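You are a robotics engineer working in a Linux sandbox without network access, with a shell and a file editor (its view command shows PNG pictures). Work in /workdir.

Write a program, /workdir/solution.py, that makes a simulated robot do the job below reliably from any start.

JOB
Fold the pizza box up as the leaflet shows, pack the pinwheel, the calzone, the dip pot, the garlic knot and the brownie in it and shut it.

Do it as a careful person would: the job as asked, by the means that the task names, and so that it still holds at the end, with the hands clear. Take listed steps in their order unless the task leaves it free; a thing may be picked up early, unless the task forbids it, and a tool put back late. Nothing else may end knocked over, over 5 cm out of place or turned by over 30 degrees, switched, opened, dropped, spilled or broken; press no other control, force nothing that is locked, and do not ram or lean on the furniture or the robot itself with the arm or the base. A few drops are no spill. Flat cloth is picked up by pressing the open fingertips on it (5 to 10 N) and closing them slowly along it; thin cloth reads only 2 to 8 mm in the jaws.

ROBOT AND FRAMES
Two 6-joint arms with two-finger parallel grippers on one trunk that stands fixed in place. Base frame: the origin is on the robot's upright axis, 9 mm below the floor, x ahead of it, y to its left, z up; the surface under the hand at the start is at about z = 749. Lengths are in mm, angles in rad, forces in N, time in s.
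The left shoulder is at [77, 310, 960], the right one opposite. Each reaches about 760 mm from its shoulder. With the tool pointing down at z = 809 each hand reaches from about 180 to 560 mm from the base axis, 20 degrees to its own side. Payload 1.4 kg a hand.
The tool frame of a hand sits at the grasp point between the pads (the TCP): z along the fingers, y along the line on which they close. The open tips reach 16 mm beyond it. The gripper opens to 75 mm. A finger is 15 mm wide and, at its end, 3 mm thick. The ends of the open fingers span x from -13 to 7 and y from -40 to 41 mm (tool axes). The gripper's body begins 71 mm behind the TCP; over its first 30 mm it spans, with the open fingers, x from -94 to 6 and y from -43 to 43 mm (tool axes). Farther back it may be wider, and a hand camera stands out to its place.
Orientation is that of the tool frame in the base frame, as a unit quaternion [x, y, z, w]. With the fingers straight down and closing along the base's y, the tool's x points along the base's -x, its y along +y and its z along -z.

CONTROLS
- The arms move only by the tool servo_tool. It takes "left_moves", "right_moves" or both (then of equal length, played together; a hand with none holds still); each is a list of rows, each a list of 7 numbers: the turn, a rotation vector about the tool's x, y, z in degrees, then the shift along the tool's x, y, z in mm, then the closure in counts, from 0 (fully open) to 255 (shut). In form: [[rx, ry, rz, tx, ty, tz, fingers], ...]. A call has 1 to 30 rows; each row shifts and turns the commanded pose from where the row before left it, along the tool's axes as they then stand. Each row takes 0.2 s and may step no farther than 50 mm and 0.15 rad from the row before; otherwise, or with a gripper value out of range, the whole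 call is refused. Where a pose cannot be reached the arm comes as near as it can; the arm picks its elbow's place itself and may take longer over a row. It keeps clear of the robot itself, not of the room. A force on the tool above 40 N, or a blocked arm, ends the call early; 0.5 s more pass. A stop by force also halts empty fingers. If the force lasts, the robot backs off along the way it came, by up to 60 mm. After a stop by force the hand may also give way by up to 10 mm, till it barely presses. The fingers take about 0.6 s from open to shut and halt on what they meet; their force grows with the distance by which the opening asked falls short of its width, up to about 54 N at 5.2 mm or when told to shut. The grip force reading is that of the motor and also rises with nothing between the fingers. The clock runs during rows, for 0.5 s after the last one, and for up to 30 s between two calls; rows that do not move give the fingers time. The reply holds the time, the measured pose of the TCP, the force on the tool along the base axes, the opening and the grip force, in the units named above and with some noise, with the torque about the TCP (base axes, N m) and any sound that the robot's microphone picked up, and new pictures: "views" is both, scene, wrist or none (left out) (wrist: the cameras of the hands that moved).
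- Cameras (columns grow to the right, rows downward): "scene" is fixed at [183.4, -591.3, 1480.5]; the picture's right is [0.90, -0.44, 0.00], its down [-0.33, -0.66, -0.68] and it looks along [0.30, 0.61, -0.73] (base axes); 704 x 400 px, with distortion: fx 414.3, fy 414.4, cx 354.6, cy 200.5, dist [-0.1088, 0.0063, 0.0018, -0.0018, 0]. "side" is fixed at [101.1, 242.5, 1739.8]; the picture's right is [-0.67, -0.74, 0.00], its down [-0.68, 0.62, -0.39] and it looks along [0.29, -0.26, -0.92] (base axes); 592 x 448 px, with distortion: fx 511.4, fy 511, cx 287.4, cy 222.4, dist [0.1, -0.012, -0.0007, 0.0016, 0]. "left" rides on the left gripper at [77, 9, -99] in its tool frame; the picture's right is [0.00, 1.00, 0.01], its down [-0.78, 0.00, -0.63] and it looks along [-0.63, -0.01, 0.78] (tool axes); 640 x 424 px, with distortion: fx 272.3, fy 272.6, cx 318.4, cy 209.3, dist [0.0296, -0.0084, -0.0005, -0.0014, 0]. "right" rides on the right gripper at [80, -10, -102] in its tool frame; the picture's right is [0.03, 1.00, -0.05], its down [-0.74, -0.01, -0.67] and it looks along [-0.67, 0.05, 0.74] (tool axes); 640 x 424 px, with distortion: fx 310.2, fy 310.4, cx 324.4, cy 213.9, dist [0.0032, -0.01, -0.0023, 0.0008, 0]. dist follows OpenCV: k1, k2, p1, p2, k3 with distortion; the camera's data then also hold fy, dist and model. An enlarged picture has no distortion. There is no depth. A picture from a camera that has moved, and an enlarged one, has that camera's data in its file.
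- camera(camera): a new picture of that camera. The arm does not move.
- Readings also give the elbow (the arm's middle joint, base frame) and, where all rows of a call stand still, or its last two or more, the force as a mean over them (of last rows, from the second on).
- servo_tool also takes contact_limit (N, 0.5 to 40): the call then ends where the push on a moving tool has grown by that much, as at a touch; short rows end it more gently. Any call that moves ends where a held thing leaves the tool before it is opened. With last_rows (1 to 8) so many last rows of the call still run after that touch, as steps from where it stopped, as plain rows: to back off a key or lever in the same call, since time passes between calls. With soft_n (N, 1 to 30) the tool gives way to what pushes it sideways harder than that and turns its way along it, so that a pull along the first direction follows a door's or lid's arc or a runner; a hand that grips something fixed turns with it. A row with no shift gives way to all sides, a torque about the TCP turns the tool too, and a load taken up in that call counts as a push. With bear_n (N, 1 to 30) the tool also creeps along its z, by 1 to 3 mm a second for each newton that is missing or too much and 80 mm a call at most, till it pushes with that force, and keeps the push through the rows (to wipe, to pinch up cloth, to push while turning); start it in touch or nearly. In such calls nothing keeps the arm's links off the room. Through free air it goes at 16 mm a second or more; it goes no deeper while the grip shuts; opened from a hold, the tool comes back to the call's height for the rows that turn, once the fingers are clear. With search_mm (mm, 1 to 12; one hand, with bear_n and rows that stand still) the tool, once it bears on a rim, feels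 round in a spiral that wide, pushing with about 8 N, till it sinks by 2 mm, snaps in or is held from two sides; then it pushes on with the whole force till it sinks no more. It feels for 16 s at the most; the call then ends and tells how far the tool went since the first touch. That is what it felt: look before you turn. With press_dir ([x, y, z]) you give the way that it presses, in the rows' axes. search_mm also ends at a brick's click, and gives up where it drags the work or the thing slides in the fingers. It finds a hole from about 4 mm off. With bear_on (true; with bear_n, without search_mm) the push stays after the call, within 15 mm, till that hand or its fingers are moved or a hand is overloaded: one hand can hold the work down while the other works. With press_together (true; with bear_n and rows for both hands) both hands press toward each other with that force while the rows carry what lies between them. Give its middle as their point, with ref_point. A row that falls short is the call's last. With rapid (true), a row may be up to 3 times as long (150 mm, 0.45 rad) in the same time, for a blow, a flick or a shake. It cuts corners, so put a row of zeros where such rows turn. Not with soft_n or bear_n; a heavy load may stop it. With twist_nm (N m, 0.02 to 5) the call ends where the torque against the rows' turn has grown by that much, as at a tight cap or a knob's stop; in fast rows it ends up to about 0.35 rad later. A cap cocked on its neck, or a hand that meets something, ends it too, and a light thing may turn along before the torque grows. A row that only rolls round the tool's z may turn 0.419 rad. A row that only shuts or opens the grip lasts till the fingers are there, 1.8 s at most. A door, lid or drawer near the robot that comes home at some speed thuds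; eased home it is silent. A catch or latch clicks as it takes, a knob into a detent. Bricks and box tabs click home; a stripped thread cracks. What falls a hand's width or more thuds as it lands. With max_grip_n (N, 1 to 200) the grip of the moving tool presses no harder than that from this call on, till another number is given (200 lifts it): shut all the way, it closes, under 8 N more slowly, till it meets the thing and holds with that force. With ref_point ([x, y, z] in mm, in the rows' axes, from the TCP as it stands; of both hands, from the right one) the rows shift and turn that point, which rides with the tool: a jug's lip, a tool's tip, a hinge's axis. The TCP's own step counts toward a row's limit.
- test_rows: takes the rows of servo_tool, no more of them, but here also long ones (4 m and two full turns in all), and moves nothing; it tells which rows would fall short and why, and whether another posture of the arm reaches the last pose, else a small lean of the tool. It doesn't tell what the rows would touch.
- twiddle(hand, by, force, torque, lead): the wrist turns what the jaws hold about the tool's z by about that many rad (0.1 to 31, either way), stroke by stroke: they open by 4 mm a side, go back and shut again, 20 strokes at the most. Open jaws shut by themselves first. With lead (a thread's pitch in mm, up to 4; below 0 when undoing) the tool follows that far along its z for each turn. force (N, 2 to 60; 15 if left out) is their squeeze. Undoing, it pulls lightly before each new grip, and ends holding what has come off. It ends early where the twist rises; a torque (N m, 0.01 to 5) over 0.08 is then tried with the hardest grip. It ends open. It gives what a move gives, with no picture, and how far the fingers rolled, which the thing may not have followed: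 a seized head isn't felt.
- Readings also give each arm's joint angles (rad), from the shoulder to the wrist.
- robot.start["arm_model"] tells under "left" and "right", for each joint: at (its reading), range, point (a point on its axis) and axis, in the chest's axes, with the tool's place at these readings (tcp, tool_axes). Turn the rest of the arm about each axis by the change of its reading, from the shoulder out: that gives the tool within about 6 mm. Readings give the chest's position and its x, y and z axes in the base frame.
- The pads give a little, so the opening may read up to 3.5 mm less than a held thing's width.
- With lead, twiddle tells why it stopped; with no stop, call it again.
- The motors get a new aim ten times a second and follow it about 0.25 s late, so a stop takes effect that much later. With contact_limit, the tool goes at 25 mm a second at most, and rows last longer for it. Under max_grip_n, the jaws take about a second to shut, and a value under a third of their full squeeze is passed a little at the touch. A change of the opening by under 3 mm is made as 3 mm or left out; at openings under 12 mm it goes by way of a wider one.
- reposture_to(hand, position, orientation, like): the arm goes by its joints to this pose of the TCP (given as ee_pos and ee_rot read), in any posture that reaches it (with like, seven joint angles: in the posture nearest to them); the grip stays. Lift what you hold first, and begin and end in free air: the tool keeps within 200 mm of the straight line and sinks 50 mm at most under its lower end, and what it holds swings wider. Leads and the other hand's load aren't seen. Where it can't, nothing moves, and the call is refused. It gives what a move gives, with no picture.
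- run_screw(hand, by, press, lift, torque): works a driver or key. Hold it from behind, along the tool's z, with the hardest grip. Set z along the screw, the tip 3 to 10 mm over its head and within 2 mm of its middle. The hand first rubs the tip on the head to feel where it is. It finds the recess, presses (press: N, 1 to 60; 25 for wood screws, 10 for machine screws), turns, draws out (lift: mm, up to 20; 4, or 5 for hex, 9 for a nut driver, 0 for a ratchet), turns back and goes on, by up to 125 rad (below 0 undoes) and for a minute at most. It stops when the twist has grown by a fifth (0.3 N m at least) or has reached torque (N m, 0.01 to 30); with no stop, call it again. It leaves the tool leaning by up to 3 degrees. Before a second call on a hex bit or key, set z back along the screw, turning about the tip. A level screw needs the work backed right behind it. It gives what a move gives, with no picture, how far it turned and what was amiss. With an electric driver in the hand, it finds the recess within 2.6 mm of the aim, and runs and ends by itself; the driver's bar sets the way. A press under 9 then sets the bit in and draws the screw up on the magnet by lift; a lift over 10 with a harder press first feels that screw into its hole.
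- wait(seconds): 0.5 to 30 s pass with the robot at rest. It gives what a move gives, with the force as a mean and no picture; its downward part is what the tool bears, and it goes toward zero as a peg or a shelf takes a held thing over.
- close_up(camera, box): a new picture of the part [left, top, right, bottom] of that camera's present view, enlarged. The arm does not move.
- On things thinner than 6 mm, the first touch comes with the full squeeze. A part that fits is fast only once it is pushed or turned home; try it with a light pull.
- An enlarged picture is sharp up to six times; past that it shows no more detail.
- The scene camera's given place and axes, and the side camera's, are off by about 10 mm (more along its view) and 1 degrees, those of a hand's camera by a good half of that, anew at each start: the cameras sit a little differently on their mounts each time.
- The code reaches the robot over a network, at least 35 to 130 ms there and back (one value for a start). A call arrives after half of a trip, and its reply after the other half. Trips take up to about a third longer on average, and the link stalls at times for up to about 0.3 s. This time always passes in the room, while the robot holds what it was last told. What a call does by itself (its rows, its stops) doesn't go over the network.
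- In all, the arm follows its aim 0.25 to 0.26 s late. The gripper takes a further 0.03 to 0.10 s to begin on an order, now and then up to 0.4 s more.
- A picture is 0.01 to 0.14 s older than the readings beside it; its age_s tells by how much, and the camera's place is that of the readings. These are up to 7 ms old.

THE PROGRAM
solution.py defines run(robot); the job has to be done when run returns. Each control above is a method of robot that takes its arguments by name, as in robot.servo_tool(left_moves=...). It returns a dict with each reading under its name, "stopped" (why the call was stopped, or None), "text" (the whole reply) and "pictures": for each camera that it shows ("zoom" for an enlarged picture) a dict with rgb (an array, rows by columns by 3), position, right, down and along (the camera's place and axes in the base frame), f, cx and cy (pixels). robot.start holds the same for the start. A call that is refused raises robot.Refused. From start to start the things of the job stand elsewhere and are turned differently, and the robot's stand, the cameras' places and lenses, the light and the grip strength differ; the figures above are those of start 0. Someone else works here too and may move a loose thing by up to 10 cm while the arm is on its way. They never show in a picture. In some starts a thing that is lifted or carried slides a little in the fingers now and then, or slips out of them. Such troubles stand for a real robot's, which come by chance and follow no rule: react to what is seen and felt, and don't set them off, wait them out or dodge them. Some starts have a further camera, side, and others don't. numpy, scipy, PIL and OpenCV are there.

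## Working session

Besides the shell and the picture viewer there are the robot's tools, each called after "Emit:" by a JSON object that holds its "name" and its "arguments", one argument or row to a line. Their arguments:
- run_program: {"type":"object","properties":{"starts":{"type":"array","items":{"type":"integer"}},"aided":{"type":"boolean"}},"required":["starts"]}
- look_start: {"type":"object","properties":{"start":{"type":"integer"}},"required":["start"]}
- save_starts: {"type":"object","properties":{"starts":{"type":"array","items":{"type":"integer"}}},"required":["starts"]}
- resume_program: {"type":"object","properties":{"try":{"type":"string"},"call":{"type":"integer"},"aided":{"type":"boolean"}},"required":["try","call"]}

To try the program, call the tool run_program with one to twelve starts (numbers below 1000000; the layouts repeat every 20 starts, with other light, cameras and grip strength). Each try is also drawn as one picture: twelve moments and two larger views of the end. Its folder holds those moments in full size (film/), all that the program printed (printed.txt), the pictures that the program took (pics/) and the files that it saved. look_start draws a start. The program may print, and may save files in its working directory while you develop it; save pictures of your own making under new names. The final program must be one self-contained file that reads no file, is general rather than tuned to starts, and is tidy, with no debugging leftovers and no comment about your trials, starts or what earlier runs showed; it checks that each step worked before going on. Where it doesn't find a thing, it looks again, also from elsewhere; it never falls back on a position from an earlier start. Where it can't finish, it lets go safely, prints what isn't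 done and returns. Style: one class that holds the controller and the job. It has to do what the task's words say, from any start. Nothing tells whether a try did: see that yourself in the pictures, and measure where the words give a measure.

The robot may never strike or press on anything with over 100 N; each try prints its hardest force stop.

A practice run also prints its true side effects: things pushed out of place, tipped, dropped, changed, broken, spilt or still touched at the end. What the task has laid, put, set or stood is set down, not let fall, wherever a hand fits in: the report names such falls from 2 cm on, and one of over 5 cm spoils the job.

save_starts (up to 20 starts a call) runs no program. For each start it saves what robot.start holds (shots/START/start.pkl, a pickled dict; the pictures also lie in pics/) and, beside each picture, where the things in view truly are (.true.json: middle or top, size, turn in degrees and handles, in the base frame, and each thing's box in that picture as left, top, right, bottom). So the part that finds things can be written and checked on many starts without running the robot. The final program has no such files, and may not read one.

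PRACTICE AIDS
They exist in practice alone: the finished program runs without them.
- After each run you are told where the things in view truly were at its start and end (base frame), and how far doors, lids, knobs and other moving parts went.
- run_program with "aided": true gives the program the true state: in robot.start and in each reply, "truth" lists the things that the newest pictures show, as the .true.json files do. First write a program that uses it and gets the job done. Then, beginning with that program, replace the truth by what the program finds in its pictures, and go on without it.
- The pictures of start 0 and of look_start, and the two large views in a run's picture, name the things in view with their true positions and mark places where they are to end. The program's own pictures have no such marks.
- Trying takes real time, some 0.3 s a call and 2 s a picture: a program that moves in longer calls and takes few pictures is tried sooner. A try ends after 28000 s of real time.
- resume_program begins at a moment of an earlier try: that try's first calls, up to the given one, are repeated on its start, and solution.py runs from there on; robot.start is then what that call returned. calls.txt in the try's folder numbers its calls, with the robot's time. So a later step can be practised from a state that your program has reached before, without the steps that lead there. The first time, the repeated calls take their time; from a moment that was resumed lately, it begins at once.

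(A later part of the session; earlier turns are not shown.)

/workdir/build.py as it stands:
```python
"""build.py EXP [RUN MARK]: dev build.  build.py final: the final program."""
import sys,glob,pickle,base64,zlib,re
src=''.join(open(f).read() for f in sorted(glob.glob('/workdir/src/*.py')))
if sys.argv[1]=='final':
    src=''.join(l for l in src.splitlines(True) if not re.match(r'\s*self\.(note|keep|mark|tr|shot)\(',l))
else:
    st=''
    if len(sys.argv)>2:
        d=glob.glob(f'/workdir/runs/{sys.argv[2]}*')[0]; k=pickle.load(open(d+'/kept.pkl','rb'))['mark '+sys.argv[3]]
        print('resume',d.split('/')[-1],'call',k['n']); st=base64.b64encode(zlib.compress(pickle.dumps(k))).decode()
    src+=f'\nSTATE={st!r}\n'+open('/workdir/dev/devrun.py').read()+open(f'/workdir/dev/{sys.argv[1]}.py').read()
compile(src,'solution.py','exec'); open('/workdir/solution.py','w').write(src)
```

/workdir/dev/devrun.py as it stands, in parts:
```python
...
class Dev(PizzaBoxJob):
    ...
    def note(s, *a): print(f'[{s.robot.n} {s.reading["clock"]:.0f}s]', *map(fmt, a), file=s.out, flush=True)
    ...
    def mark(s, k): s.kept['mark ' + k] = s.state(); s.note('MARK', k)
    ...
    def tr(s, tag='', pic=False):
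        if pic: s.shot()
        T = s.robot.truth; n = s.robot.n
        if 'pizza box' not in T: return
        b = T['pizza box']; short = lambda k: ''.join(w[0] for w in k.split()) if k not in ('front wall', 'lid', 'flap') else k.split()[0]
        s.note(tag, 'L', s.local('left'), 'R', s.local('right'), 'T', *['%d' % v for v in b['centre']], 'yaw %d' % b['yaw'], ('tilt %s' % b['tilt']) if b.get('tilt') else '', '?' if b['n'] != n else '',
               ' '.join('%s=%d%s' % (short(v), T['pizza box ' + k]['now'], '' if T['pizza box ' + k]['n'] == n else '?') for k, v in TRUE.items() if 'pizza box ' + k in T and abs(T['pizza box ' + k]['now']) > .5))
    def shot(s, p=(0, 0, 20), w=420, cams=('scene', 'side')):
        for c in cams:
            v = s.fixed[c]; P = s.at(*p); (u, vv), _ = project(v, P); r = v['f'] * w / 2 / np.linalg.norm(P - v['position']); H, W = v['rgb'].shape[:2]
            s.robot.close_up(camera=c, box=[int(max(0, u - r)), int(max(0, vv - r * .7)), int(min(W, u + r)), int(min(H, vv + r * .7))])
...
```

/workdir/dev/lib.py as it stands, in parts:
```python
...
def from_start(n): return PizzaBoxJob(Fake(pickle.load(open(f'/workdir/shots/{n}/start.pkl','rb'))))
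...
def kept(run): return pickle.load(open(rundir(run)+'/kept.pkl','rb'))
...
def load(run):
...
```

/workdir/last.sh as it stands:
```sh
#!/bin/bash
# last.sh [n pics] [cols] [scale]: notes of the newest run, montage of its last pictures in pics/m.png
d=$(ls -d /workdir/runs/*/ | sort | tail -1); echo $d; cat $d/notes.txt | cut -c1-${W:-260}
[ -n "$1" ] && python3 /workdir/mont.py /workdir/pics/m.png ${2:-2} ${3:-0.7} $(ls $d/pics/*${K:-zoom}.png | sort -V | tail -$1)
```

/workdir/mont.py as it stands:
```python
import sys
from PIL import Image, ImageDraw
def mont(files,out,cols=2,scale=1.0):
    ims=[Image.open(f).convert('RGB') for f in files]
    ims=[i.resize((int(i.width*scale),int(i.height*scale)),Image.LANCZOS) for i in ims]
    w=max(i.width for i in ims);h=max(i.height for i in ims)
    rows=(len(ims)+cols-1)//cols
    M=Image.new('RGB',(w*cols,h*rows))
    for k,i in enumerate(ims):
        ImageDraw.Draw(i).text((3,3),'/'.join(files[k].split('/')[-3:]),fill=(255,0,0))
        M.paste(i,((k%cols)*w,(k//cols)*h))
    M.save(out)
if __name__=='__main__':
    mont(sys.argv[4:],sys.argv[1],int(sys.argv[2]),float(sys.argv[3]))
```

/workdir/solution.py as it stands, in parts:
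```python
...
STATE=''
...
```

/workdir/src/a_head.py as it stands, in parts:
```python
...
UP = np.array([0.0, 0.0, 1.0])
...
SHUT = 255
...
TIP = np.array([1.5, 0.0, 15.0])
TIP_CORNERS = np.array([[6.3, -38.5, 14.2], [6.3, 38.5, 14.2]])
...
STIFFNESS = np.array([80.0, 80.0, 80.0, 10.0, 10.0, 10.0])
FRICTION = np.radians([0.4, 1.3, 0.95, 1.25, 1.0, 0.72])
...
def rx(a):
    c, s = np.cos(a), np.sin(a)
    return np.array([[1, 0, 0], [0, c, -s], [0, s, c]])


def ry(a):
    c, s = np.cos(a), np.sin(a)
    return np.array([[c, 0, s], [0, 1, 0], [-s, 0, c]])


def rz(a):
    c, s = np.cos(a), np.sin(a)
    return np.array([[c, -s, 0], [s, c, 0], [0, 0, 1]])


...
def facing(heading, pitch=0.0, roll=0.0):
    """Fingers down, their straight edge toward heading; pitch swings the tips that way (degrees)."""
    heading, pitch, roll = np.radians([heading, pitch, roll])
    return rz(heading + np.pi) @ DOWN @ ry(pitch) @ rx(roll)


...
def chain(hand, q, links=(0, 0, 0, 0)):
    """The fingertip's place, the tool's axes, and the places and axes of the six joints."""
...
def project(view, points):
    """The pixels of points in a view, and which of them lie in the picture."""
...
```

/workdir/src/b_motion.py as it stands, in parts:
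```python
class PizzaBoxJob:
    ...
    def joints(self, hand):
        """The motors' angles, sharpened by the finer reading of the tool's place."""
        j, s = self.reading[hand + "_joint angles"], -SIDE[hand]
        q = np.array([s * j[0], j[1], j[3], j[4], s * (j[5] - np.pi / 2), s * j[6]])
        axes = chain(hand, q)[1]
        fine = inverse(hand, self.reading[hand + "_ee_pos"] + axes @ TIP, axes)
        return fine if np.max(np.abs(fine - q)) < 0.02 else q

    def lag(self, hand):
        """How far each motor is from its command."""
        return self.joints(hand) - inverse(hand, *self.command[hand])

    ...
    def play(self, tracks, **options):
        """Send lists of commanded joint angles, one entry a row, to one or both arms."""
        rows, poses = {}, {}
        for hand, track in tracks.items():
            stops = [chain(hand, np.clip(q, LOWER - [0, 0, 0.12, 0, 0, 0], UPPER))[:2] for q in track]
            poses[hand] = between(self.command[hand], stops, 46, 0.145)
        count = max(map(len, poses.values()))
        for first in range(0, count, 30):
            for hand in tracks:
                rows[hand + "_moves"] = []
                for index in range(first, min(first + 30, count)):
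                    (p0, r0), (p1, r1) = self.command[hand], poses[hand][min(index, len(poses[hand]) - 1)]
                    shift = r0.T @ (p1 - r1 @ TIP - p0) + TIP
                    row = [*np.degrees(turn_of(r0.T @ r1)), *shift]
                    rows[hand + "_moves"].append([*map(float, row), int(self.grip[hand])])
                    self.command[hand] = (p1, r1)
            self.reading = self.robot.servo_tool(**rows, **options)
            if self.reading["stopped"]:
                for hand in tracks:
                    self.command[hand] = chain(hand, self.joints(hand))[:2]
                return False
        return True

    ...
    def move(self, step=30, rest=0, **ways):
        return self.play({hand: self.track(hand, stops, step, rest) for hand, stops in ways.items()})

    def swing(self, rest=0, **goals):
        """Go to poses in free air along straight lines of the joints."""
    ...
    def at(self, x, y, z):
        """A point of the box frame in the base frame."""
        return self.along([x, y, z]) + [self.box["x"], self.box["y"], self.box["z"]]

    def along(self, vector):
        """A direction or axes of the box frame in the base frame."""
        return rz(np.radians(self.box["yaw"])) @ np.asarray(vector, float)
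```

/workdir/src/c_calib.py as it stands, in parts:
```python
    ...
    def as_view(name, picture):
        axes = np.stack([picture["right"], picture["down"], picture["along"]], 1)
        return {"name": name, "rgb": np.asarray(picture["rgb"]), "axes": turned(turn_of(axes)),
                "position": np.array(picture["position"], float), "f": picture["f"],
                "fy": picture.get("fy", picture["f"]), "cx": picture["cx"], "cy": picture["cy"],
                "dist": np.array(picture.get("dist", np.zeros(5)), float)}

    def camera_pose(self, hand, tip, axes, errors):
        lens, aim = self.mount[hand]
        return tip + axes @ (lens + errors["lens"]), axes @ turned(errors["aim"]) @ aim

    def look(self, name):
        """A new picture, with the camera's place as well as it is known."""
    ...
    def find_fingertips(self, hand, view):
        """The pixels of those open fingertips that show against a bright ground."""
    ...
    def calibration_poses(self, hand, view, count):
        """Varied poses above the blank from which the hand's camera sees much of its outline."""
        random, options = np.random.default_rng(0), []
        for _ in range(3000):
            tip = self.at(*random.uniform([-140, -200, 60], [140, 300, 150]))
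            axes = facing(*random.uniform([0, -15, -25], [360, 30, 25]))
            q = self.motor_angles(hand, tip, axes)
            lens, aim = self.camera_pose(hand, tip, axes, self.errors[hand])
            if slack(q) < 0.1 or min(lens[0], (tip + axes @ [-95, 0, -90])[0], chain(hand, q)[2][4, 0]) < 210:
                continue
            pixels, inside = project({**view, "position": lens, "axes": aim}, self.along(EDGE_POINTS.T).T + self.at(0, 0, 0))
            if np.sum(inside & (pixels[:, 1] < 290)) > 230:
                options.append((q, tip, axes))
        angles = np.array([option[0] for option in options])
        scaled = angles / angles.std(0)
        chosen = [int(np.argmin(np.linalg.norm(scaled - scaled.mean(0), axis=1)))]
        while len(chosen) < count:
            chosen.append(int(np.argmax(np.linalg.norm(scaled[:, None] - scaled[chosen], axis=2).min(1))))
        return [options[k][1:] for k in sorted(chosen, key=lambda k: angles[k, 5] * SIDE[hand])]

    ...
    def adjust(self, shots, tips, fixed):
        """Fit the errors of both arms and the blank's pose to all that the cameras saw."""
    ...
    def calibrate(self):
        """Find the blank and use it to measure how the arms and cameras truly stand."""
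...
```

View /workdir/pics/m.png

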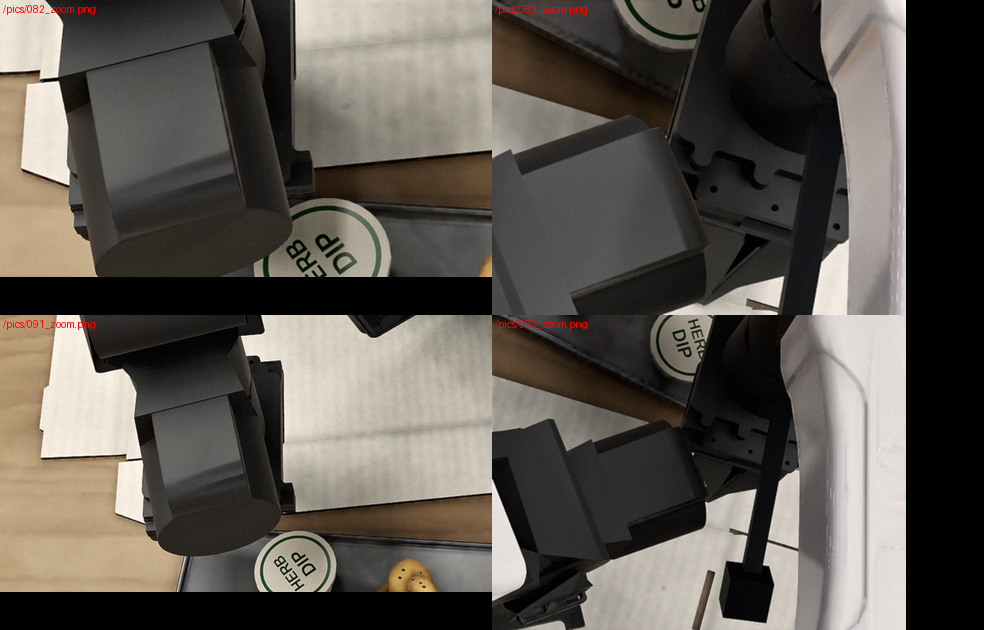

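```bash
cd /workdir; python3 - <<'E'
s=open('src/b_motion.py').read()
s=s.replace('''        for hand, track in tracks.items():
            stops =''','''        for hand, track in tracks.items():
            self.note("OUT OF RANGE", hand, np.degrees(min(track, key=slack))) if min(map(slack, track)) < -0.03 else 0
            stops =''')
open('src/b_motion.py','w').write(s)
E
cat > dev/x1.py <<'E'
def experiment(j):
    if not STATE: j.calibrate(); j.mark('cal')
    j.grip={'left':SHUT,'right':0}
    RL=j.along(facing(170,10,0)); RR=j.along(ry(np.radians(6))@facing(270,0)); F=RR[:,1]*37.5*np.sign(RR[0,1])
    j.swing(left=(j.at(0,70,60),RL),right=(j.at(153,-80,60)-F,RR),rest=2); j.tr('above')
    j.move(step=10,rest=2,left=[(j.at(0,70,10),RL)],right=[(j.at(153,-80,8)-F,RR)]); j.tr('low')
    j.move(step=5,rest=2,left=[(j.at(0,70,3),RL),(j.at(0,70,3),RL,-2*UP)],right=[(j.at(153,-80,0)-F,RR),(j.at(153,-80,0)-F,RR,-2*UP)]); j.tr('touch')
    j.move(step=5,rest=2,left=[(j.at(0,70,3),RL,-14*UP)]); j.tr('press',1)
    j.note(j.reading['left_contact_force'],j.reading['right_contact_force'])
    j.move(step=3,rest=2,right=[(j.at(147.3,-80,0)-F,RR,j.along([-1,0,-1.5])),(j.at(147.3,-80,0)-F,RR,j.along([-3.5,0,-1]))]); j.tr('push'); j.look('right')
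    for a in np.radians([10,20,30,45,60]):
        d=np.array([np.cos(a),0,np.sin(a)])
        j.move(step=3,rest=1,right=[(j.at(*([96.5,-80,0]+50.8*d))-F,RR,j.along(-3*d))]); j.tr('arc %d'%np.degrees(a))
    j.shot((100,-70,30),300); j.look('right'); j.mark('up')
E
python3 build.py x1
```

```text
(no output)
```

Emit:
{"name": "run_program", "arguments": {
  "starts": [4],
  "aided": true
}}

```text
start 4: the program ran to its end; ended at 164 s after 74 calls; force stops 0; side effects: pizza box is still touched; picture: runs/008_start4/film.png
truly, at the start (base frame, mm): pizza box middle [344.0, -75.0, 744.0], turned 3.0 degrees; pinwheel middle [575.0, 39.0, 755.0], turned 5.0 degrees; pizza box inside top [344.0, -73.0, 745.0], turned 3.0 degrees; calzone middle [559.0, -47.0, 757.0], turned -98.0 degrees; dip pot middle [587.0, -142.0, 757.0], turned -87.0 degrees; garlic knot middle [561.0, -227.0, 758.0], turned -171.0 degrees; brownie middle [565.0, -312.0, 758.0], turned -118.0 degrees; pizza box wall top middle [352.0, -230.0, 744.0], turned to -0.0 degrees (shut 90.0, open 0.0); pizza box inner wall middle [354.0, -259.0, 744.0], turned to 0.0 degrees (shut 90.0, open 0.0); pizza box front wall middle [351.0, -202.0, 744.0], turned to -0.0 degrees (shut 90.0, open 0.0); pizza box left front ear middle [229.0, -208.0, 744.0], turned to -0.0 degrees (shut 90.0, open 0.0); pizza box lid flap middle [325.0, 292.0, 744.0], turned to 0.0 degrees (shut 90.0, open 0.0); pizza box right front ear middle [473.0, -196.0, 744.0], turned to -0.0 degrees (shut 90.0, open 0.0); pizza box left side middle [222.0, -81.0, 744.0], turned to 0.0 degrees (shut 90.0, open 0.0); pizza box right side middle [466.0, -68.0, 744.0], turned to 0.0 degrees (shut 90.0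, open 0.0); pizza box right lid wing middle [443.0, 184.0, 744.0], turned to 0.0 degrees (shut 90.0, open 0.0)
truly, at the end (base frame, mm): pizza box middle [343.0, -75.0, 744.0], turned 2.0 degrees; pinwheel middle [575.0, 39.0, 755.0], turned 5.0 degrees; pizza box inside top [343.0, -74.0, 745.0], turned 2.0 degrees; calzone middle [559.0, -47.0, 757.0], turned -98.0 degrees; dip pot middle [587.0, -142.0, 757.0], turned -87.0 degrees; garlic knot middle [561.0, -227.0, 758.0], turned -171.0 degrees; brownie middle [565.0, -312.0, 758.0], turned -118.0 degrees; pizza box back wall middle [338.0, 52.0, 744.0], turned to 0.0 degrees (shut 90.0, open 0.0); pizza box right front ear middle [470.0, -198.0, 744.0], turned to 0.0 degrees (shut 90.0, open 0.0); pizza box front wall middle [348.0, -203.0, 744.0], turned to 0.0 degrees (shut 90.0, open 0.0); pizza box wall top middle [349.0, -232.0, 744.0], turned to -0.0 degrees (shut 90.0, open 0.0); pizza box inner wall middle [350.0, -260.0, 744.0], turned to -0.0 degrees (shut 90.0, open 0.0); pizza box right back ear middle [460.0, 56.0, 744.0], turned to 0.0 degrees (shut 90.0, open 0.0); pizza box left back ear middle [216.0, 47.0, 744.0], turned to 0.0 degrees (shut 90.0, open 0.0); pizza box right side middle [465.0, -71.0, 744.0], turned to 0.0 degrees (shut 90.0, open 0.0); pizza box left side middle [221.0, -80.0, 744.0], turned to 0.0 degrees (shut 90.0, open 0.0)
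truly, parts that move: pizza box wall top turns from 90 (shut) to 0 (open) degrees: -0 at the start, -0 to -0 on the way, -0 at the end; pizza box inner wall turns from 90 (shut) to 0 (open) degrees: 0 at the start, 0 to 0 on the way, -0 at the end; pizza box front wall turns from 90 (shut) to 0 (open) degrees: -0 at the start, -0 to -0 on the way, 0 at the end; pizza box left front ear turns from 90 (shut) to 0 (open) degrees: -0 at the start, -0 to -0 on the way, -0 at the end; pizza box lid flap turns from 90 (shut) to 0 (open) degrees: 0 at the start, 0 to 0 on the way, 0 at the end; pizza box right front ear turns from 90 (shut) to 0 (open) degrees: -0 at the start, -0 to -0 on the way, 0 at the end; pizza box left side turns from 90 (shut) to 0 (open) degrees: 0 at the start, 0 to 0 on the way, 0 at the end; pizza box right side turns from 90 (shut) to 0 (open) degrees: 0 at the start, 0 to 0 on the way, 0 at the end
```

```bash
cd /workdir; K='*' ./last.sh 6 3 0.7
```

```text
/workdir/runs/008_start4/
[3 3s] blank [[355.3, -63.5, 744.7, 2.69], [344.5, -66.9, 734.7, 2.87]] {scene: 0.96, side: 1.00}
[30 63s] left [0.8 1.  1.  1.  0.9 1.  1.  1.  1.  1.  1. ] {0: [243.1 206.8], 1: [403.8 176.5]} [0.2 1.7 1.3 1.2 0.9 0.9] [ 0.3 -0.2 -0.6  0.5  0.1  0. ]
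[57 123s] right [1. 1. 1. 1. 1. 1. 1. 1. 1. 1. 1. 1.] {0: [222.1 168.8], 1: [368.7 187.5]} [0.2 1.4 0.9 1.2 0.9 0.7] [-0.1 -0.1  0.1 -0.3  0.  -0.2]
[57 123s] adjusted 2.25 [344.5, -73.3, 743.6, 3.07]
[57 123s] MARK cal
[58 123s] !! None [right hand out of reach, approached as far as the arm can: row 29 (row 29: the arm would meet the other arm; short by 17.0 mm and 0.07 rad)]
[59 133s] above L [-4.3 68.5 59.5] R [ 116.2 -115.6   77.6] T 344 -75 744 yaw 3   
[60 136s] low L [-3.2 72.6  8.1] R [ 120.2 -117.5   26. ] T 344 -75 744 yaw 3   
[61 136s] !! None [right hand out of reach, approached as far as the arm can: row 10 (row 10: the arm would meet the other arm; short by 5.0 mm and 0.0 rad)]
[61 138s] touch L [-2.7 72.3  4.5] R [ 117.6 -117.6   15.9] T 344 -75 744 yaw 3   
[62 138s] !! None [left hand out of reach, approached as far as the arm can: row 1 (row 1: the arm would meet the other arm; short by 38.0 mm and 0.07 rad)]
[64 139s] press L [-3.4 71.7  4.5] R [ 117.6 -117.6   15.9] T 344 -75 744 yaw 3   
[64 139s] [-7.80, 7.20, 4.70] [-9.10, -3.70, 1.90]
[65 139s] !! None [right hand out of reach, approached as far as the arm can: row 14 (row 14: the arm would meet the other arm; short by 4.0 mm and 0.017 rad)]
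[65 142s] push L [-3.3 70.9  4.4] R [ 106.  -125.2    8.4] T 343 -75 744 yaw 2   
[67 147s] arc 10 L [-3.  70.8  4.4] R [ 100.3 -128.2   22.7] T 343 -75 744 yaw 2   
[68 151s] arc 20 L [-2.9 70.6  4.5] R [ 101.1 -130.2   30.5] T 343 -75 744 yaw 2   
[69 155s] arc 29 L [-2.9 70.6  4.5] R [  97.7 -129.4   41.1] T 343 -75 744 yaw 2   
[70 160s] arc 45 L [-2.9 70.5  4.5] R [  93.2 -128.4   49.4] T 343 -75 744 yaw 2   
[71 164s] arc 59 L [-2.9 70.5  4.5] R [  85.  -126.2   55.9] T 343 -75 744 yaw 2   
[74 164s] MARK up
```

View /workdir/pics/m.png

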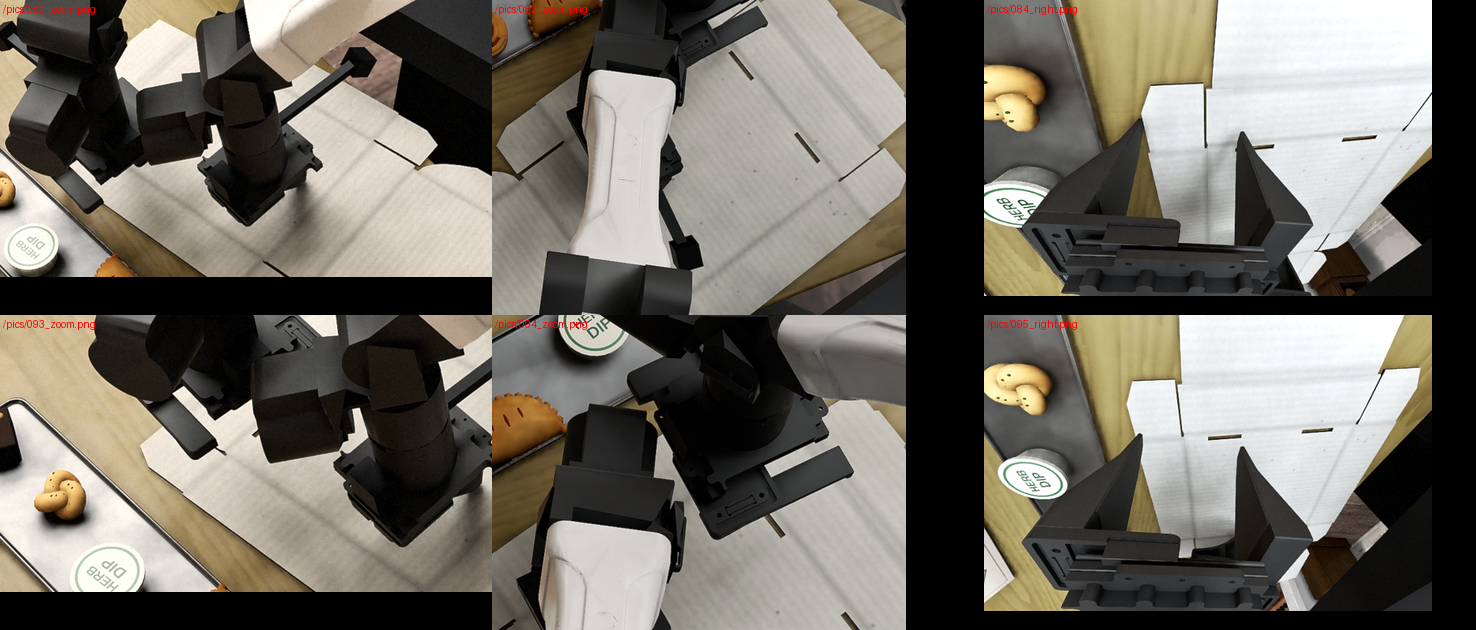

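```bash
cd /workdir; sed -i 's/uniform(\[0, -15, -25\], \[360, 30, 25\])/uniform([0, -35, -35], [360, 10, 35])/' src/c_calib.py
python3 - <<'E'
s=open('/workdir/dev/x1.py').read()
s=s.replace("RL=j.along(facing(170,10,0)); RR=j.along(ry(np.radians(6))@facing(270,0))","RL=j.along(rx(np.radians(-42))@facing(180,0,0)); RR=j.along(ry(np.radians(6))@facing(270,-25))").replace(',70,',',60,').replace(',-80,',',-70,')
s=s.replace("    j.grip=","""    r=j.robot.test_rows(right_moves=[[0,0,0,0,-50,0,0]]*12); j.note(r)
    r=j.robot.test_rows(right_moves=[[0,0,0,0,0,190,0]]+[[0,0,0,10,30,0,0]]*12); j.note(r)
    j.grip=""")
open('/workdir/dev/x1.py','w').write(s)
E
python3 build.py x1 008 cal
cd dev; python3 - <<'E'
from lib import *
k=kept('008'); shots,tips,fixed=k['cal']
for drop in (0,1):
    j=from_start(4); j.box=dict(k['mark cal']['box'])
    if drop: del tips['left'][1]
    print(j.adjust(shots,tips,fixed),j.errors['left']['lens'])
    lens,aim=j.camera_pose('left',TIP,np.eye(3),j.errors['left']); print(project({**shots['left'][0],'position':lens,'axes':aim},TIP_CORNERS)[0].ravel())
for e in load('008'):
    if 'left' in e.get('pictures',{}):
        v=j.as_view('left',e['pictures']['left']); v['white']=shots['left'][0]['white']; print(e['pictures']['left']['file'][-12:],j.find_fingertips('left',v))
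E
```

```text
resume 008_start4 call 57
2.249353685989462 [-3.43  0.81 -0.75]
[243.72 206.   402.7  176.39]
2.219144388448337 [-3.1   3.04 -2.52]
[243.32 206.18 399.66 174.33]
004_left.png [(0, array([242.95, 206.83]))]
007_left.png [(1, array([403.83, 176.5 ]))]
009_left.png [(0, array([243.16, 206.83])), (1, array([403.79, 176.5 ]))]
012_left.png [(0, array([243.14, 207.17])), (1, array([403.71, 176.5 ]))]
014_left.png [(0, array([243.17, 206.83]))]
017_left.png [(0, array([243.09, 206.83])), (1, array([403.81, 176.5 ]))]
020_left.png [(0, array([243.17, 206.83])), (1, array([403.75, 176.5 ]))]
022_left.png [(0, array([243.  , 206.83])), (1, array([397.38, 138.17]))]
025_left.png [(1, array([403.71, 176.5 ]))]
027_left.png [(0, array([243.  , 206.83]))]
030_left.png [(0, array([243.  , 206.83])), (1, array([401.87, 168.5 ]))]
032_left.png [(0, array([242.9 , 206.83])), (1, array([403.69, 176.5 ]))]
035_left.png [(0, array([242.99, 206.83])), (1, array([403.81, 176.5 ]))]
```

Emit:
{"name": "resume_program", "arguments": {
  "try": "008_start4",
  "call": 57,
  "aided": true
}}

```text
start 4: the program ran to its end; ended at 149 s after 19 calls; force stops 0; side effects: pizza box is still touched; picture: runs/009_start4/film.png
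truly, at the start (base frame, mm): pizza box middle [344.0, -75.0, 744.0], turned 3.0 degrees; pinwheel middle [575.0, 39.0, 755.0], turned 5.0 degrees; pizza box inside top [344.0, -73.0, 745.0], turned 3.0 degrees; calzone middle [559.0, -47.0, 757.0], turned -98.0 degrees; dip pot middle [587.0, -142.0, 757.0], turned -87.0 degrees; garlic knot middle [561.0, -227.0, 758.0], turned -171.0 degrees; brownie middle [565.0, -312.0, 758.0], turned -118.0 degrees; pizza box wall top middle [352.0, -230.0, 744.0], turned to -0.0 degrees (shut 90.0, open 0.0); pizza box inner wall middle [354.0, -259.0, 744.0], turned to 0.0 degrees (shut 90.0, open 0.0); pizza box front wall middle [351.0, -202.0, 744.0], turned to -0.0 degrees (shut 90.0, open 0.0); pizza box left front ear middle [229.0, -208.0, 744.0], turned to -0.0 degrees (shut 90.0, open 0.0); pizza box lid flap middle [325.0, 292.0, 744.0], turned to 0.0 degrees (shut 90.0, open 0.0); pizza box right front ear middle [473.0, -196.0, 744.0], turned to -0.0 degrees (shut 90.0, open 0.0); pizza box left side middle [222.0, -81.0, 744.0], turned to 0.0 degrees (shut 90.0, open 0.0); pizza box right side middle [466.0, -68.0, 744.0], turned to 0.0 degrees (shut 90.0, open 0.0); pizza box right lid wing middle [443.0, 184.0, 744.0], turned to 0.0 degrees (shut 90.0, open 0.0)
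truly, at the end (base frame, mm): pizza box middle [344.0, -76.0, 744.0], turned 3.0 degrees; pinwheel middle [575.0, 39.0, 755.0], turned 5.0 degrees; pizza box inside top [344.0, -74.0, 745.0], turned 3.0 degrees; calzone middle [559.0, -47.0, 757.0], turned -98.0 degrees; dip pot middle [587.0, -142.0, 757.0], turned -87.0 degrees; garlic knot middle [561.0, -227.0, 758.0], turned -171.0 degrees; brownie middle [565.0, -312.0, 758.0], turned -118.0 degrees; pizza box back wall middle [339.0, 52.0, 744.0], turned to 0.0 degrees (shut 90.0, open 0.0); pizza box right front ear middle [472.0, -197.0, 744.0], turned to 0.0 degrees (shut 90.0, open 0.0); pizza box front wall middle [350.0, -203.0, 744.0], turned to 0.0 degrees (shut 90.0, open 0.0); pizza box right side middle [466.0, -70.0, 744.0], turned to 0.0 degrees (shut 90.0, open 0.0); pizza box wall top middle [351.0, -232.0, 744.0], turned to 0.0 degrees (shut 90.0, open 0.0); pizza box right back ear middle [461.0, 57.0, 744.0], turned to 0.0 degrees (shut 90.0, open 0.0); pizza box left back ear middle [217.0, 46.0, 744.0], turned to 0.0 degrees (shut 90.0, open 0.0); pizza box inner wall middle [353.0, -260.0, 744.0], turned to 0.0 degrees (shut 90.0, open 0.0); pizza box left side middle [222.0, -81.0, 744.0], turned to 0.0 degrees (shut 90.0, open 0.0)
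truly, parts that move: pizza box wall top turns from 90 (shut) to 0 (open) degrees: -0 at the start, -0 to -0 on the way, 0 at the end; pizza box inner wall turns from 90 (shut) to 0 (open) degrees: 0 at the start, 0 to 0 on the way, 0 at the end; pizza box front wall turns from 90 (shut) to 0 (open) degrees: -0 at the start, -0 to -0 on the way, 0 at the end; pizza box left front ear turns from 90 (shut) to 0 (open) degrees: -0 at the start, -0 to -0 on the way, -0 at the end; pizza box lid flap turns from 90 (shut) to 0 (open) degrees: 0 at the start, 0 to 0 on the way, 0 at the end; pizza box right front ear turns from 90 (shut) to 0 (open) degrees: -0 at the start, -0 to -0 on the way, 0 at the end; pizza box left side turns from 90 (shut) to 0 (open) degrees: 0 at the start, 0 to 0 on the way, 0 at the end; pizza box right side turns from 90 (shut) to 0 (open) degrees: 0 at the start, 0 to 0 on the way, 0 at the end
```

```bash
cd /workdir; W=900 K='*' ./last.sh 6 3 0.7
```

```text
/workdir/runs/009_start4/
[58 123s] {stopped: None, text: right hand would fall short: row 4, 5, 6, 7, 8, 9, 10, 11, 12 (row 4: joint 4 at its end (1 is at the shoulder); short by 38.0 mm and 0.0 rad; no clear posture reaches the last pose from here), right hand would fall short: row 4, 5, 6, 7, 8, 9, 10, 11, 12 (row 4: joint 4 at its end (1 is at the shoulder); short by 38.0 mm and 0.0 rad; no clear posture reaches the last pose from here), truth: [{name: pizza box, centre: [344.0, -75.0, 744.0], size: [193.0, 203.0, 3.00], yaw: 3.00, tilt: 0, foot_top_z: [742.0, 745.0]}, {name: pinwheel, centre: [575.0, 39.0, 755.0], size: [54.0, 54.0, 19.0], yaw: 5.00, tilt: 0, foot_top_z: [746.0, 765.0]}, {name: pizza box inside, top: [344.0, -73.0, 745.0], size: [166.0, 166.0], yaw: 3.00}, {name: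 calzone, centre: [559.0, -47.0, 757.0], size: [77.0, 46.0, 22.0], yaw: -98.0, tilt: 0, foot_top_z: [746.0, 768.0]}, {name: dip pot
[59 123s] {stopped: None, text: every row is in reach, every row is in reach: , truth: [{name: pizza box, centre: [344.0, -75.0, 744.0], size: [193.0, 203.0, 3.00], yaw: 3.00, tilt: 0, foot_top_z: [742.0, 745.0]}, {name: pinwheel, centre: [575.0, 39.0, 755.0], size: [54.0, 54.0, 19.0], yaw: 5.00, tilt: 0, foot_top_z: [746.0, 765.0]}, {name: pizza box inside, top: [344.0, -73.0, 745.0], size: [166.0, 166.0], yaw: 3.00}, {name: calzone, centre: [559.0, -47.0, 757.0], size: [77.0, 46.0, 22.0], yaw: -98.0, tilt: 0, foot_top_z: [746.0, 768.0]}, {name: dip pot, centre: [587.0, -142.0, 757.0], size: [53.0, 53.0, 22.0], yaw: -87.0, tilt: 0, foot_top_z: [746.0, 768.0]}, {name: garlic knot, centre: [561.0, -227.0, 758.0], size: [39.0, 39.0, 24.0], yaw: -171.0, tilt: 0, foot_top_z: [746.0, 770.0]}, {name: brownie, centre: [565.0, -312.0, 758.0], size: [41.0, 41.0, 24.0], yaw: -118.0, tilt: 0, foot_
[61 132s] above L [-4.1 58.9 59.8] R [113.8 -71.1  63.1] T 344 -75 744 yaw 3   
[62 134s] low L [-5.4 62.9  5.6] R [117.1 -69.6  13.3] T 344 -75 744 yaw 3   
[63 135s] touch L [-0.9 60.1  3.3] R [118.3 -70.5   7.2] T 345 -76 744 yaw 3   
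[66 137s] press L [-0.8 59.9  1.6] R [118.3 -70.5   7.1] T 345 -76 744 yaw 3   
[66 137s] [4.40, -1.90, 10.7] [2.20, -0.60, 6.50]
[67 139s] push L [-0.9 59.9  1.7] R [114.1 -70.5   6.9] T 345 -76 744 yaw 3   
[69 140s] arc 10 L [-0.9 59.9  1.7] R [109.9 -71.5   8. ] T 345 -76 744 yaw 3   
[70 142s] arc 20 L [-1.4 60.2  1.7] R [ 89.2 -75.1  13.6] T 344 -76 744 yaw 3   
[71 144s] arc 29 L [-1.4 60.2  1.7] R [ 84.  -76.8  18. ] T 344 -76 744 yaw 3   
[72 147s] arc 45 L [-1.4 60.2  1.7] R [ 77.9 -74.8  28.8] T 344 -76 744 yaw 3   
[73 149s] arc 59 L [-1.4 60.2  1.7] R [ 71.  -76.   37.2] T 344 -76 744 yaw 3   
[76 149s] MARK up
```

View /workdir/pics/m.png

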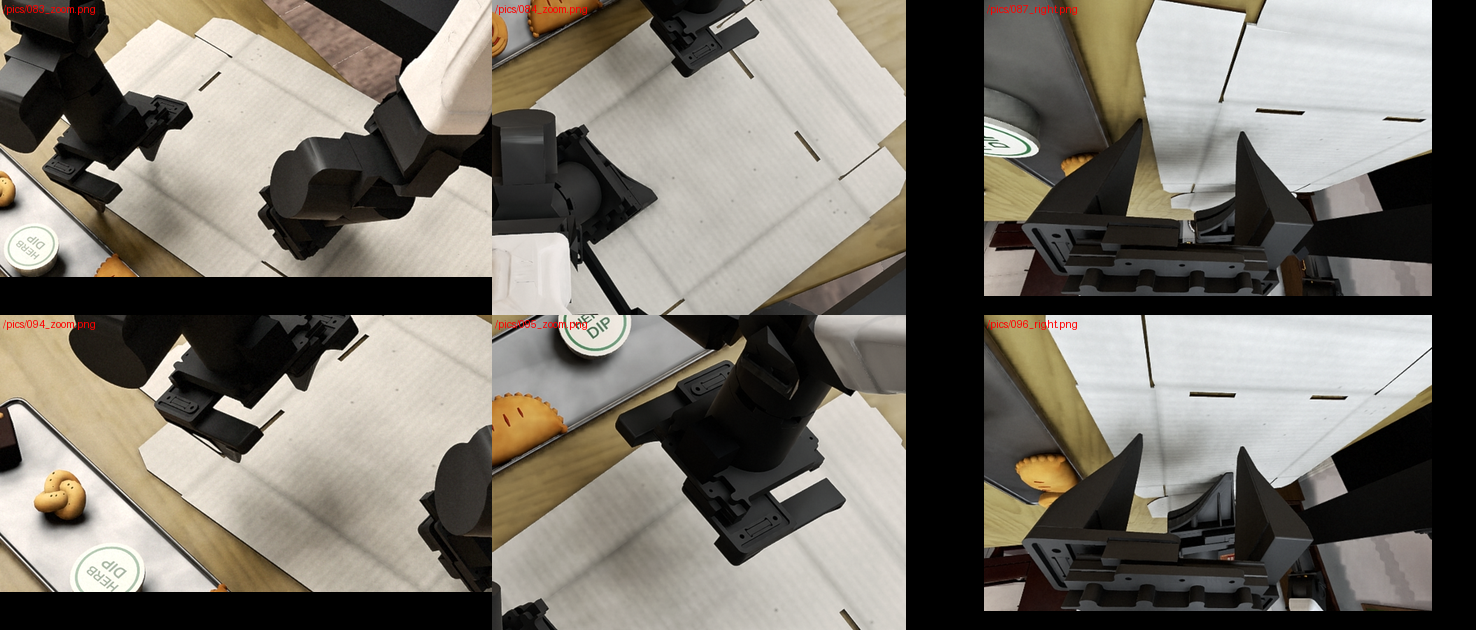

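```bash
cd /workdir; cat > dev/x1.py <<'E'
def experiment(j):
    if not STATE: j.calibrate(); j.mark('cal')
    j.grip={'left':SHUT,'right':0}
    RL=j.along(rx(np.radians(-42))@facing(180,0,0)); RR=j.along(ry(np.radians(6))@facing(270,-25)); F=RR[:,1]*37.5*np.sign(RR[0,1])
    j.swing(left=(j.at(0,30,60),RL),right=(j.at(152,-60,60)-F,RR),rest=2); j.tr('above')
    j.move(step=10,rest=2,left=[(j.at(0,30,10),RL)],right=[(j.at(152,-60,10)-F,RR)]); j.tr('low')
    j.move(step=5,rest=2,left=[(j.at(0,30,3),RL),(j.at(0,30,3),RL,-2*UP)],right=[(j.at(152,-60,3)-F,RR),(j.at(152,-60,3)-F,RR,-1*UP)]); j.tr('touch')
    j.move(step=5,rest=2,left=[(j.at(0,30,3),RL,-18*UP)]); j.tr('press'); j.mark('press')
    j.note(j.reading['left_contact_force'],j.reading['right_contact_force'])
    for f in (2,3,4,5,6):
        j.move(step=3,rest=2,right=[(j.at(147.3,-60,3)-F,RR,j.along([-f,0,-1]))]); j.tr('push %d'%f)
    j.look('right')
    for a in np.radians([5,10,20,30,45,60]):
        d=np.array([np.cos(a),0,np.sin(a)])
        j.move(step=3,rest=1,right=[(j.at(*([96.5,-60,3]+50.8*d))-F,RR,j.along(-4*d))]); j.tr('arc %d'%np.degrees(a))
    j.shot((100,-70,30),300); j.look('right'); j.mark('up')
E
python3 build.py x1 008 cal
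```

```text
resume 008_start4 call 57
```

Emit:
{"name": "resume_program", "arguments": {
  "try": "008_start4",
  "call": 57,
  "aided": true
}}

```text
start 4: the program ran to its end; ended at 156 s after 20 calls; force stops 0; side effects: pizza box is still touched; picture: runs/010_start4/film.png
truly, at the start (base frame, mm): pizza box middle [344.0, -75.0, 744.0], turned 3.0 degrees; pinwheel middle [575.0, 39.0, 755.0], turned 5.0 degrees; pizza box inside top [344.0, -73.0, 745.0], turned 3.0 degrees; calzone middle [559.0, -47.0, 757.0], turned -98.0 degrees; dip pot middle [587.0, -142.0, 757.0], turned -87.0 degrees; garlic knot middle [561.0, -227.0, 758.0], turned -171.0 degrees; brownie middle [565.0, -312.0, 758.0], turned -118.0 degrees; pizza box wall top middle [352.0, -230.0, 744.0], turned to -0.0 degrees (shut 90.0, open 0.0); pizza box inner wall middle [354.0, -259.0, 744.0], turned to 0.0 degrees (shut 90.0, open 0.0); pizza box front wall middle [351.0, -202.0, 744.0], turned to -0.0 degrees (shut 90.0, open 0.0); pizza box left front ear middle [229.0, -208.0, 744.0], turned to -0.0 degrees (shut 90.0, open 0.0); pizza box lid flap middle [325.0, 292.0, 744.0], turned to 0.0 degrees (shut 90.0, open 0.0); pizza box right front ear middle [473.0, -196.0, 744.0], turned to -0.0 degrees (shut 90.0, open 0.0); pizza box left side middle [222.0, -81.0, 744.0], turned to 0.0 degrees (shut 90.0, open 0.0); pizza box right side middle [466.0, -68.0, 744.0], turned to 0.0 degrees (shut 90.0, open 0.0); pizza box right lid wing middle [443.0, 184.0, 744.0], turned to 0.0 degrees (shut 90.0, open 0.0)
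truly, at the end (base frame, mm): pizza box middle [343.0, -75.0, 744.0], turned 2.0 degrees; pinwheel middle [575.0, 39.0, 755.0], turned 5.0 degrees; pizza box inside top [343.0, -74.0, 745.0], turned 2.0 degrees; calzone middle [559.0, -47.0, 757.0], turned -98.0 degrees; dip pot middle [587.0, -142.0, 757.0], turned -87.0 degrees; garlic knot middle [561.0, -227.0, 758.0], turned -171.0 degrees; brownie middle [565.0, -312.0, 758.0], turned -118.0 degrees; pizza box back wall middle [338.0, 52.0, 744.0], turned to 0.0 degrees (shut 90.0, open 0.0); pizza box right front ear middle [471.0, -198.0, 744.0], turned to 0.0 degrees (shut 90.0, open 0.0); pizza box front wall middle [349.0, -203.0, 744.0], turned to 0.0 degrees (shut 90.0, open 0.0); pizza box right side middle [465.0, -70.0, 744.0], turned to 0.0 degrees (shut 90.0, open 0.0); pizza box wall top middle [350.0, -231.0, 744.0], turned to -0.0 degrees (shut 90.0, open 0.0); pizza box left side middle [221.0, -81.0, 744.0], turned to 0.0 degrees (shut 90.0, open 0.0); pizza box inner wall middle [351.0, -260.0, 744.0], turned to -0.0 degrees (shut 90.0, open 0.0); pizza box right back ear middle [460.0, 56.0, 744.0], turned to 0.0 degrees (shut 90.0, open 0.0); pizza box left back ear middle [216.0, 46.0, 744.0], turned to 0.0 degrees (shut 90.0, open 0.0)
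truly, parts that move: pizza box wall top turns from 90 (shut) to 0 (open) degrees: -0 at the start, -0 to -0 on the way, -0 at the end; pizza box inner wall turns from 90 (shut) to 0 (open) degrees: 0 at the start, 0 to 0 on the way, -0 at the end; pizza box front wall turns from 90 (shut) to 0 (open) degrees: -0 at the start, -0 to -0 on the way, 0 at the end; pizza box left front ear turns from 90 (shut) to 0 (open) degrees: -0 at the start, -0 to -0 on the way, -0 at the end; pizza box lid flap turns from 90 (shut) to 0 (open) degrees: 0 at the start, 0 to 0 on the way, 0 at the end; pizza box right front ear turns from 90 (shut) to 0 (open) degrees: -0 at the start, -0 to -0 on the way, 0 at the end; pizza box left side turns from 90 (shut) to 0 (open) degrees: 0 at the start, 0 to 0 on the way, 0 at the end; pizza box right side turns from 90 (shut) to 0 (open) degrees: 0 at the start, 0 to 5.7 on the way, 0 at the end
```

```bash
cd /workdir; K='*' ./last.sh 4 2 0.7
```

```text
/workdir/runs/010_start4/
[59 131s] above L [-3.7 29.7 58.1] R [114.6 -60.   62.7] T 344 -75 744 yaw 3   
[60 133s] low L [-2.6 31.3  6.9] R [115.8 -60.9  14.6] T 344 -75 744 yaw 3   
[61 135s] touch L [-1.5 30.9  3.4] R [115.5 -60.1   7.6] T 344 -75 744 yaw 3   
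[62 136s] press L [-2.7 31.9 -0.4] R [115.6 -60.2   7.4] T 344 -75 744 yaw 3   
[62 136s] MARK press
[62 136s] [-6.30, 5.40, 22.2] [0.10, -0.70, 4.40]
[63 138s] push 2 L [-2.8 31.8 -0.4] R [114.  -60.5   6.9] T 344 -75 744 yaw 3   
[64 139s] push 3 L [-2.8 31.8 -0.4] R [112.  -61.1   7.1] T 344 -75 744 yaw 3   
[65 140s] push 4 L [-2.8 31.8 -0.4] R [110.7 -61.3   7. ] T 344 -75 744 yaw 3   
[66 141s] push 5 L [-2.8 31.8 -0.4] R [110.5 -61.3   7.3] T 344 -75 744 yaw 3   
[67 142s] push 6 L [-2.4 32.1 -0.4] R [110.3 -61.3   7.4] T 344 -75 744 yaw 3   
[69 144s] arc 5 L [-2.3 32.2 -0.4] R [108.8 -61.5   8.1] T 344 -75 744 yaw 3   
[70 145s] arc 10 L [-2.3 32.2 -0.4] R [108.4 -61.8   8.3] T 344 -75 744 yaw 3   
[71 147s] arc 20 L [-2.5 31.9 -0.4] R [107.5 -62.4  13.1] T 344 -75 744 yaw 3   fs=5
[72 149s] arc 29 L [-2.7 31.7 -0.4] R [ 69.2 -66.7  18.9] T 343 -75 744 yaw 2   
[73 152s] arc 45 L [-2.8 31.5 -0.4] R [ 67.1 -69.3  28.4] T 343 -75 744 yaw 2   
[74 155s] arc 59 L [-2.8 31.5 -0.4] R [ 63.9 -67.3  35.5] T 343 -75 744 yaw 2   
[77 155s] MARK up
```

```bash
cd /workdir; cat > dev/x2.py <<'E'
def force(j,h):
    q=j.joints(h); tip,_,P,A=chain(h,q); J=np.cross(A,tip-P)/1000; w=1/(FRICTION*STIFFNESS)
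    return rz(-np.radians(j.box['yaw']))@np.linalg.lstsq(J*w[:,None],-(j.lag(h)+j.bias[h])*STIFFNESS*w,rcond=None)[0]
def experiment(j):
    RR=j.along(ry(np.radians(10))@facing(270,-20)); F=RR[:,1]*37.5*np.sign(RR[0,1])
    for f in (4,7,9):
        j.move(step=3,rest=1,right=[(j.at(147.3,-60,2)-F,RR,j.along([-f,0,-2]))]); j.tr('push %d'%f); j.note(force(j,'right'),j.reading['right_contact_force'])
    for aa in ([10,20],[30,40],[50,60],[70,80]):
        w=[]
        for a in np.radians(aa):
            d=np.array([np.cos(a),0,np.sin(a)]); w.append((j.at(*([96.5,-60,2]+50.8*d))-F,RR,j.along(-8*d+1.5*np.cross(d,[0,1,0]))))
        j.move(step=5,rest=0,right=w); j.tr('arc %d'%np.degrees(a)); j.note(force(j,'right'),j.reading['right_contact_force'])
    j.shot((100,-70,30),300); j.look('right'); j.mark('up')
E
python3 build.py x2 010 press
```

```text
resume 010_start4 call 62
```

Emit:
{"name": "resume_program", "arguments": {
  "try": "010_start4",
  "call": 62,
  "aided": true
}}

```text
start 4: the program ran to its end; ended at 150 s after 10 calls; force stops 0; side effects: pizza box is still touched; picture: runs/011_start4/film.png
truly, at the start (base frame, mm): pizza box middle [344.0, -75.0, 744.0], turned 3.0 degrees; pinwheel middle [575.0, 39.0, 755.0], turned 5.0 degrees; pizza box inside top [344.0, -73.0, 745.0], turned 3.0 degrees; calzone middle [559.0, -47.0, 757.0], turned -98.0 degrees; dip pot middle [587.0, -142.0, 757.0], turned -87.0 degrees; garlic knot middle [561.0, -227.0, 758.0], turned -171.0 degrees; brownie middle [565.0, -312.0, 758.0], turned -118.0 degrees; pizza box wall top middle [352.0, -230.0, 744.0], turned to -0.0 degrees (shut 90.0, open 0.0); pizza box inner wall middle [354.0, -259.0, 744.0], turned to 0.0 degrees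 (shut 90.0, open 0.0); pizza box front wall middle [351.0, -202.0, 744.0], turned to -0.0 degrees (shut 90.0, open 0.0); pizza box left front ear middle [229.0, -208.0, 744.0], turned to -0.0 degrees (shut 90.0, open 0.0); pizza box lid flap middle [325.0, 292.0, 744.0], turned to 0.0 degrees (shut 90.0, open 0.0); pizza box right front ear middle [473.0, -196.0, 744.0], turned to -0.0 degrees (shut 90.0, open 0.0); pizza box left side middle [222.0, -81.0, 744.0], turned to 0.0 degrees (shut 90.0, open 0.0); pizza box right side middle [466.0, -68.0, 744.0], turned to 0.0 degrees (shut 90.0, open 0.0); pizza box right lid wing middle [443.0, 184.0, 744.0], turned to 0.0 degrees (shut 90.0, open 0.0)
truly, at the end (base frame, mm): pizza box middle [335.0, -75.0, 744.0], turned -1.0 degrees; pinwheel middle [575.0, 39.0, 755.0], turned 5.0 degrees; pizza box inside top [335.0, -73.0, 745.0], turned -1.0 degrees; calzone middle [559.0, -47.0, 757.0], turned -98.0 degrees; dip pot middle [587.0, -142.0, 757.0], turned -87.0 degrees; garlic knot middle [561.0, -227.0, 758.0], turned -171.0 degrees; brownie middle [565.0, -312.0, 758.0], turned -118.0 degrees; pizza box back wall middle [337.0, 52.0, 744.0], turned to 0.0 degrees (shut 90.0, open 0.0); pizza box front wall middle [333.0, -202.0, 744.0], turned to 0.0 degrees (shut 90.0, open 0.0); pizza box right front ear middle [455.0, -205.0, 744.0], turned to 0.0 degrees (shut 90.0, open 0.0); pizza box right side middle [457.0, -77.0, 744.0], turned to 0.0 degrees (shut 90.0, open 0.0); pizza box wall top middle [332.0, -231.0, 744.0], turned to -0.0 degrees (shut 90.0, open 0.0); pizza box left side middle [213.0, -73.0, 744.0], turned to 0.0 degrees (shut 90.0, open 0.0); pizza box inner wall middle [332.0, -260.0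, 744.0], turned to 0.0 degrees (shut 90.0, open 0.0); pizza box right back ear middle [459.0, 50.0, 744.0], turned to 0.1 degrees (shut 90.0, open 0.0); pizza box left back ear middle [215.0, 54.0, 744.0], turned to 0.1 degrees (shut 90.0, open 0.0)
truly, parts that move: pizza box wall top turns from 90 (shut) to 0 (open) degrees: -0 at the start, -0 to -0 on the way, -0 at the end; pizza box inner wall turns from 90 (shut) to 0 (open) degrees: 0 at the start, 0 to 0 on the way, 0 at the end; pizza box front wall turns from 90 (shut) to 0 (open) degrees: -0 at the start, -0 to -0 on the way, 0 at the end; pizza box left front ear turns from 90 (shut) to 0 (open) degrees: -0 at the start, -0 to -0 on the way, -0 at the end; pizza box lid flap turns from 90 (shut) to 0 (open) degrees: 0 at the start, 0 to 0 on the way, 0 at the end; pizza box right front ear turns from 90 (shut) to 0 (open) degrees: -0 at the start, -0 to -0 on the way, 0 at the end; pizza box left side turns from 90 (shut) to 0 (open) degrees: 0 at the start, 0 to 0 on the way, 0 at the end; pizza box right side turns from 90 (shut) to 0 (open) degrees: 0 at the start, 0 to 1.9 on the way, 0 at the end
```

```bash
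cd /workdir; K='*' ./last.sh 3 3 0.7; head -3 runs/010*/calls.txt;  tail -3 runs/010*/calls.txt
```

```text
/workdir/runs/011_start4/
[63 138s] push 4 L [-3.1 31.6 -0.4] R [108.9 -60.2   9.7] T 344 -75 744 yaw 3   
[63 138s] [-4.8 -0.5 -3.6] [-6.60, -2.80, 3.00]
[64 139s] push 7 L [-3.2 31.6 -0.4] R [108.5 -60.6  10. ] T 344 -75 744 yaw 3   
[64 139s] [-6.2 -0.  -4.4] [-5.90, -2.50, 4.80]
[65 140s] push 9 L [-2.9 31.8 -0.4] R [107.9 -60.8  10.4] T 344 -75 744 yaw 3   
[65 140s] [-8.3 -0.1 -4.8] [13.4, 2.50, 3.50]
[66 141s] arc 20 L [-4.5 32.5 -0.2] R [ 99.4 -66.8  13.3] T 339 -75 744 yaw 1   fs=1
[66 141s] [-8.  -0.3  3.7] [14.0, 1.20, -4.30]
[67 143s] arc 40 L [-6.  32.3 -0.2] R [ 37.9 -70.   28.9] T 335 -75 744 yaw -1   
[67 143s] [-0.6  0.5  2.3] [10.0, 2.50, -3.60]
[68 147s] arc 59 L [-6.  32.3 -0.2] R [ 37.1 -72.5  33.9] T 335 -75 744 yaw -1   
[68 147s] [ 0.1  0.3 -0.3] [9.80, 1.70, -3.00]
[69 150s] arc 80 L [-6.  32.3 -0.2] R [ 41.2 -69.9  37.4] T 335 -75 744 yaw -1   
[69 150s] [ 0.1  0.1 -0.5] [10.0, 1.80, -1.80]
[72 150s] MARK up
1 2.6 s servo_tool
2 2.6 s camera
3 3.2 s camera
75 155.5 s close_up
76 155.6 s close_up
77 155.6 s camera
```

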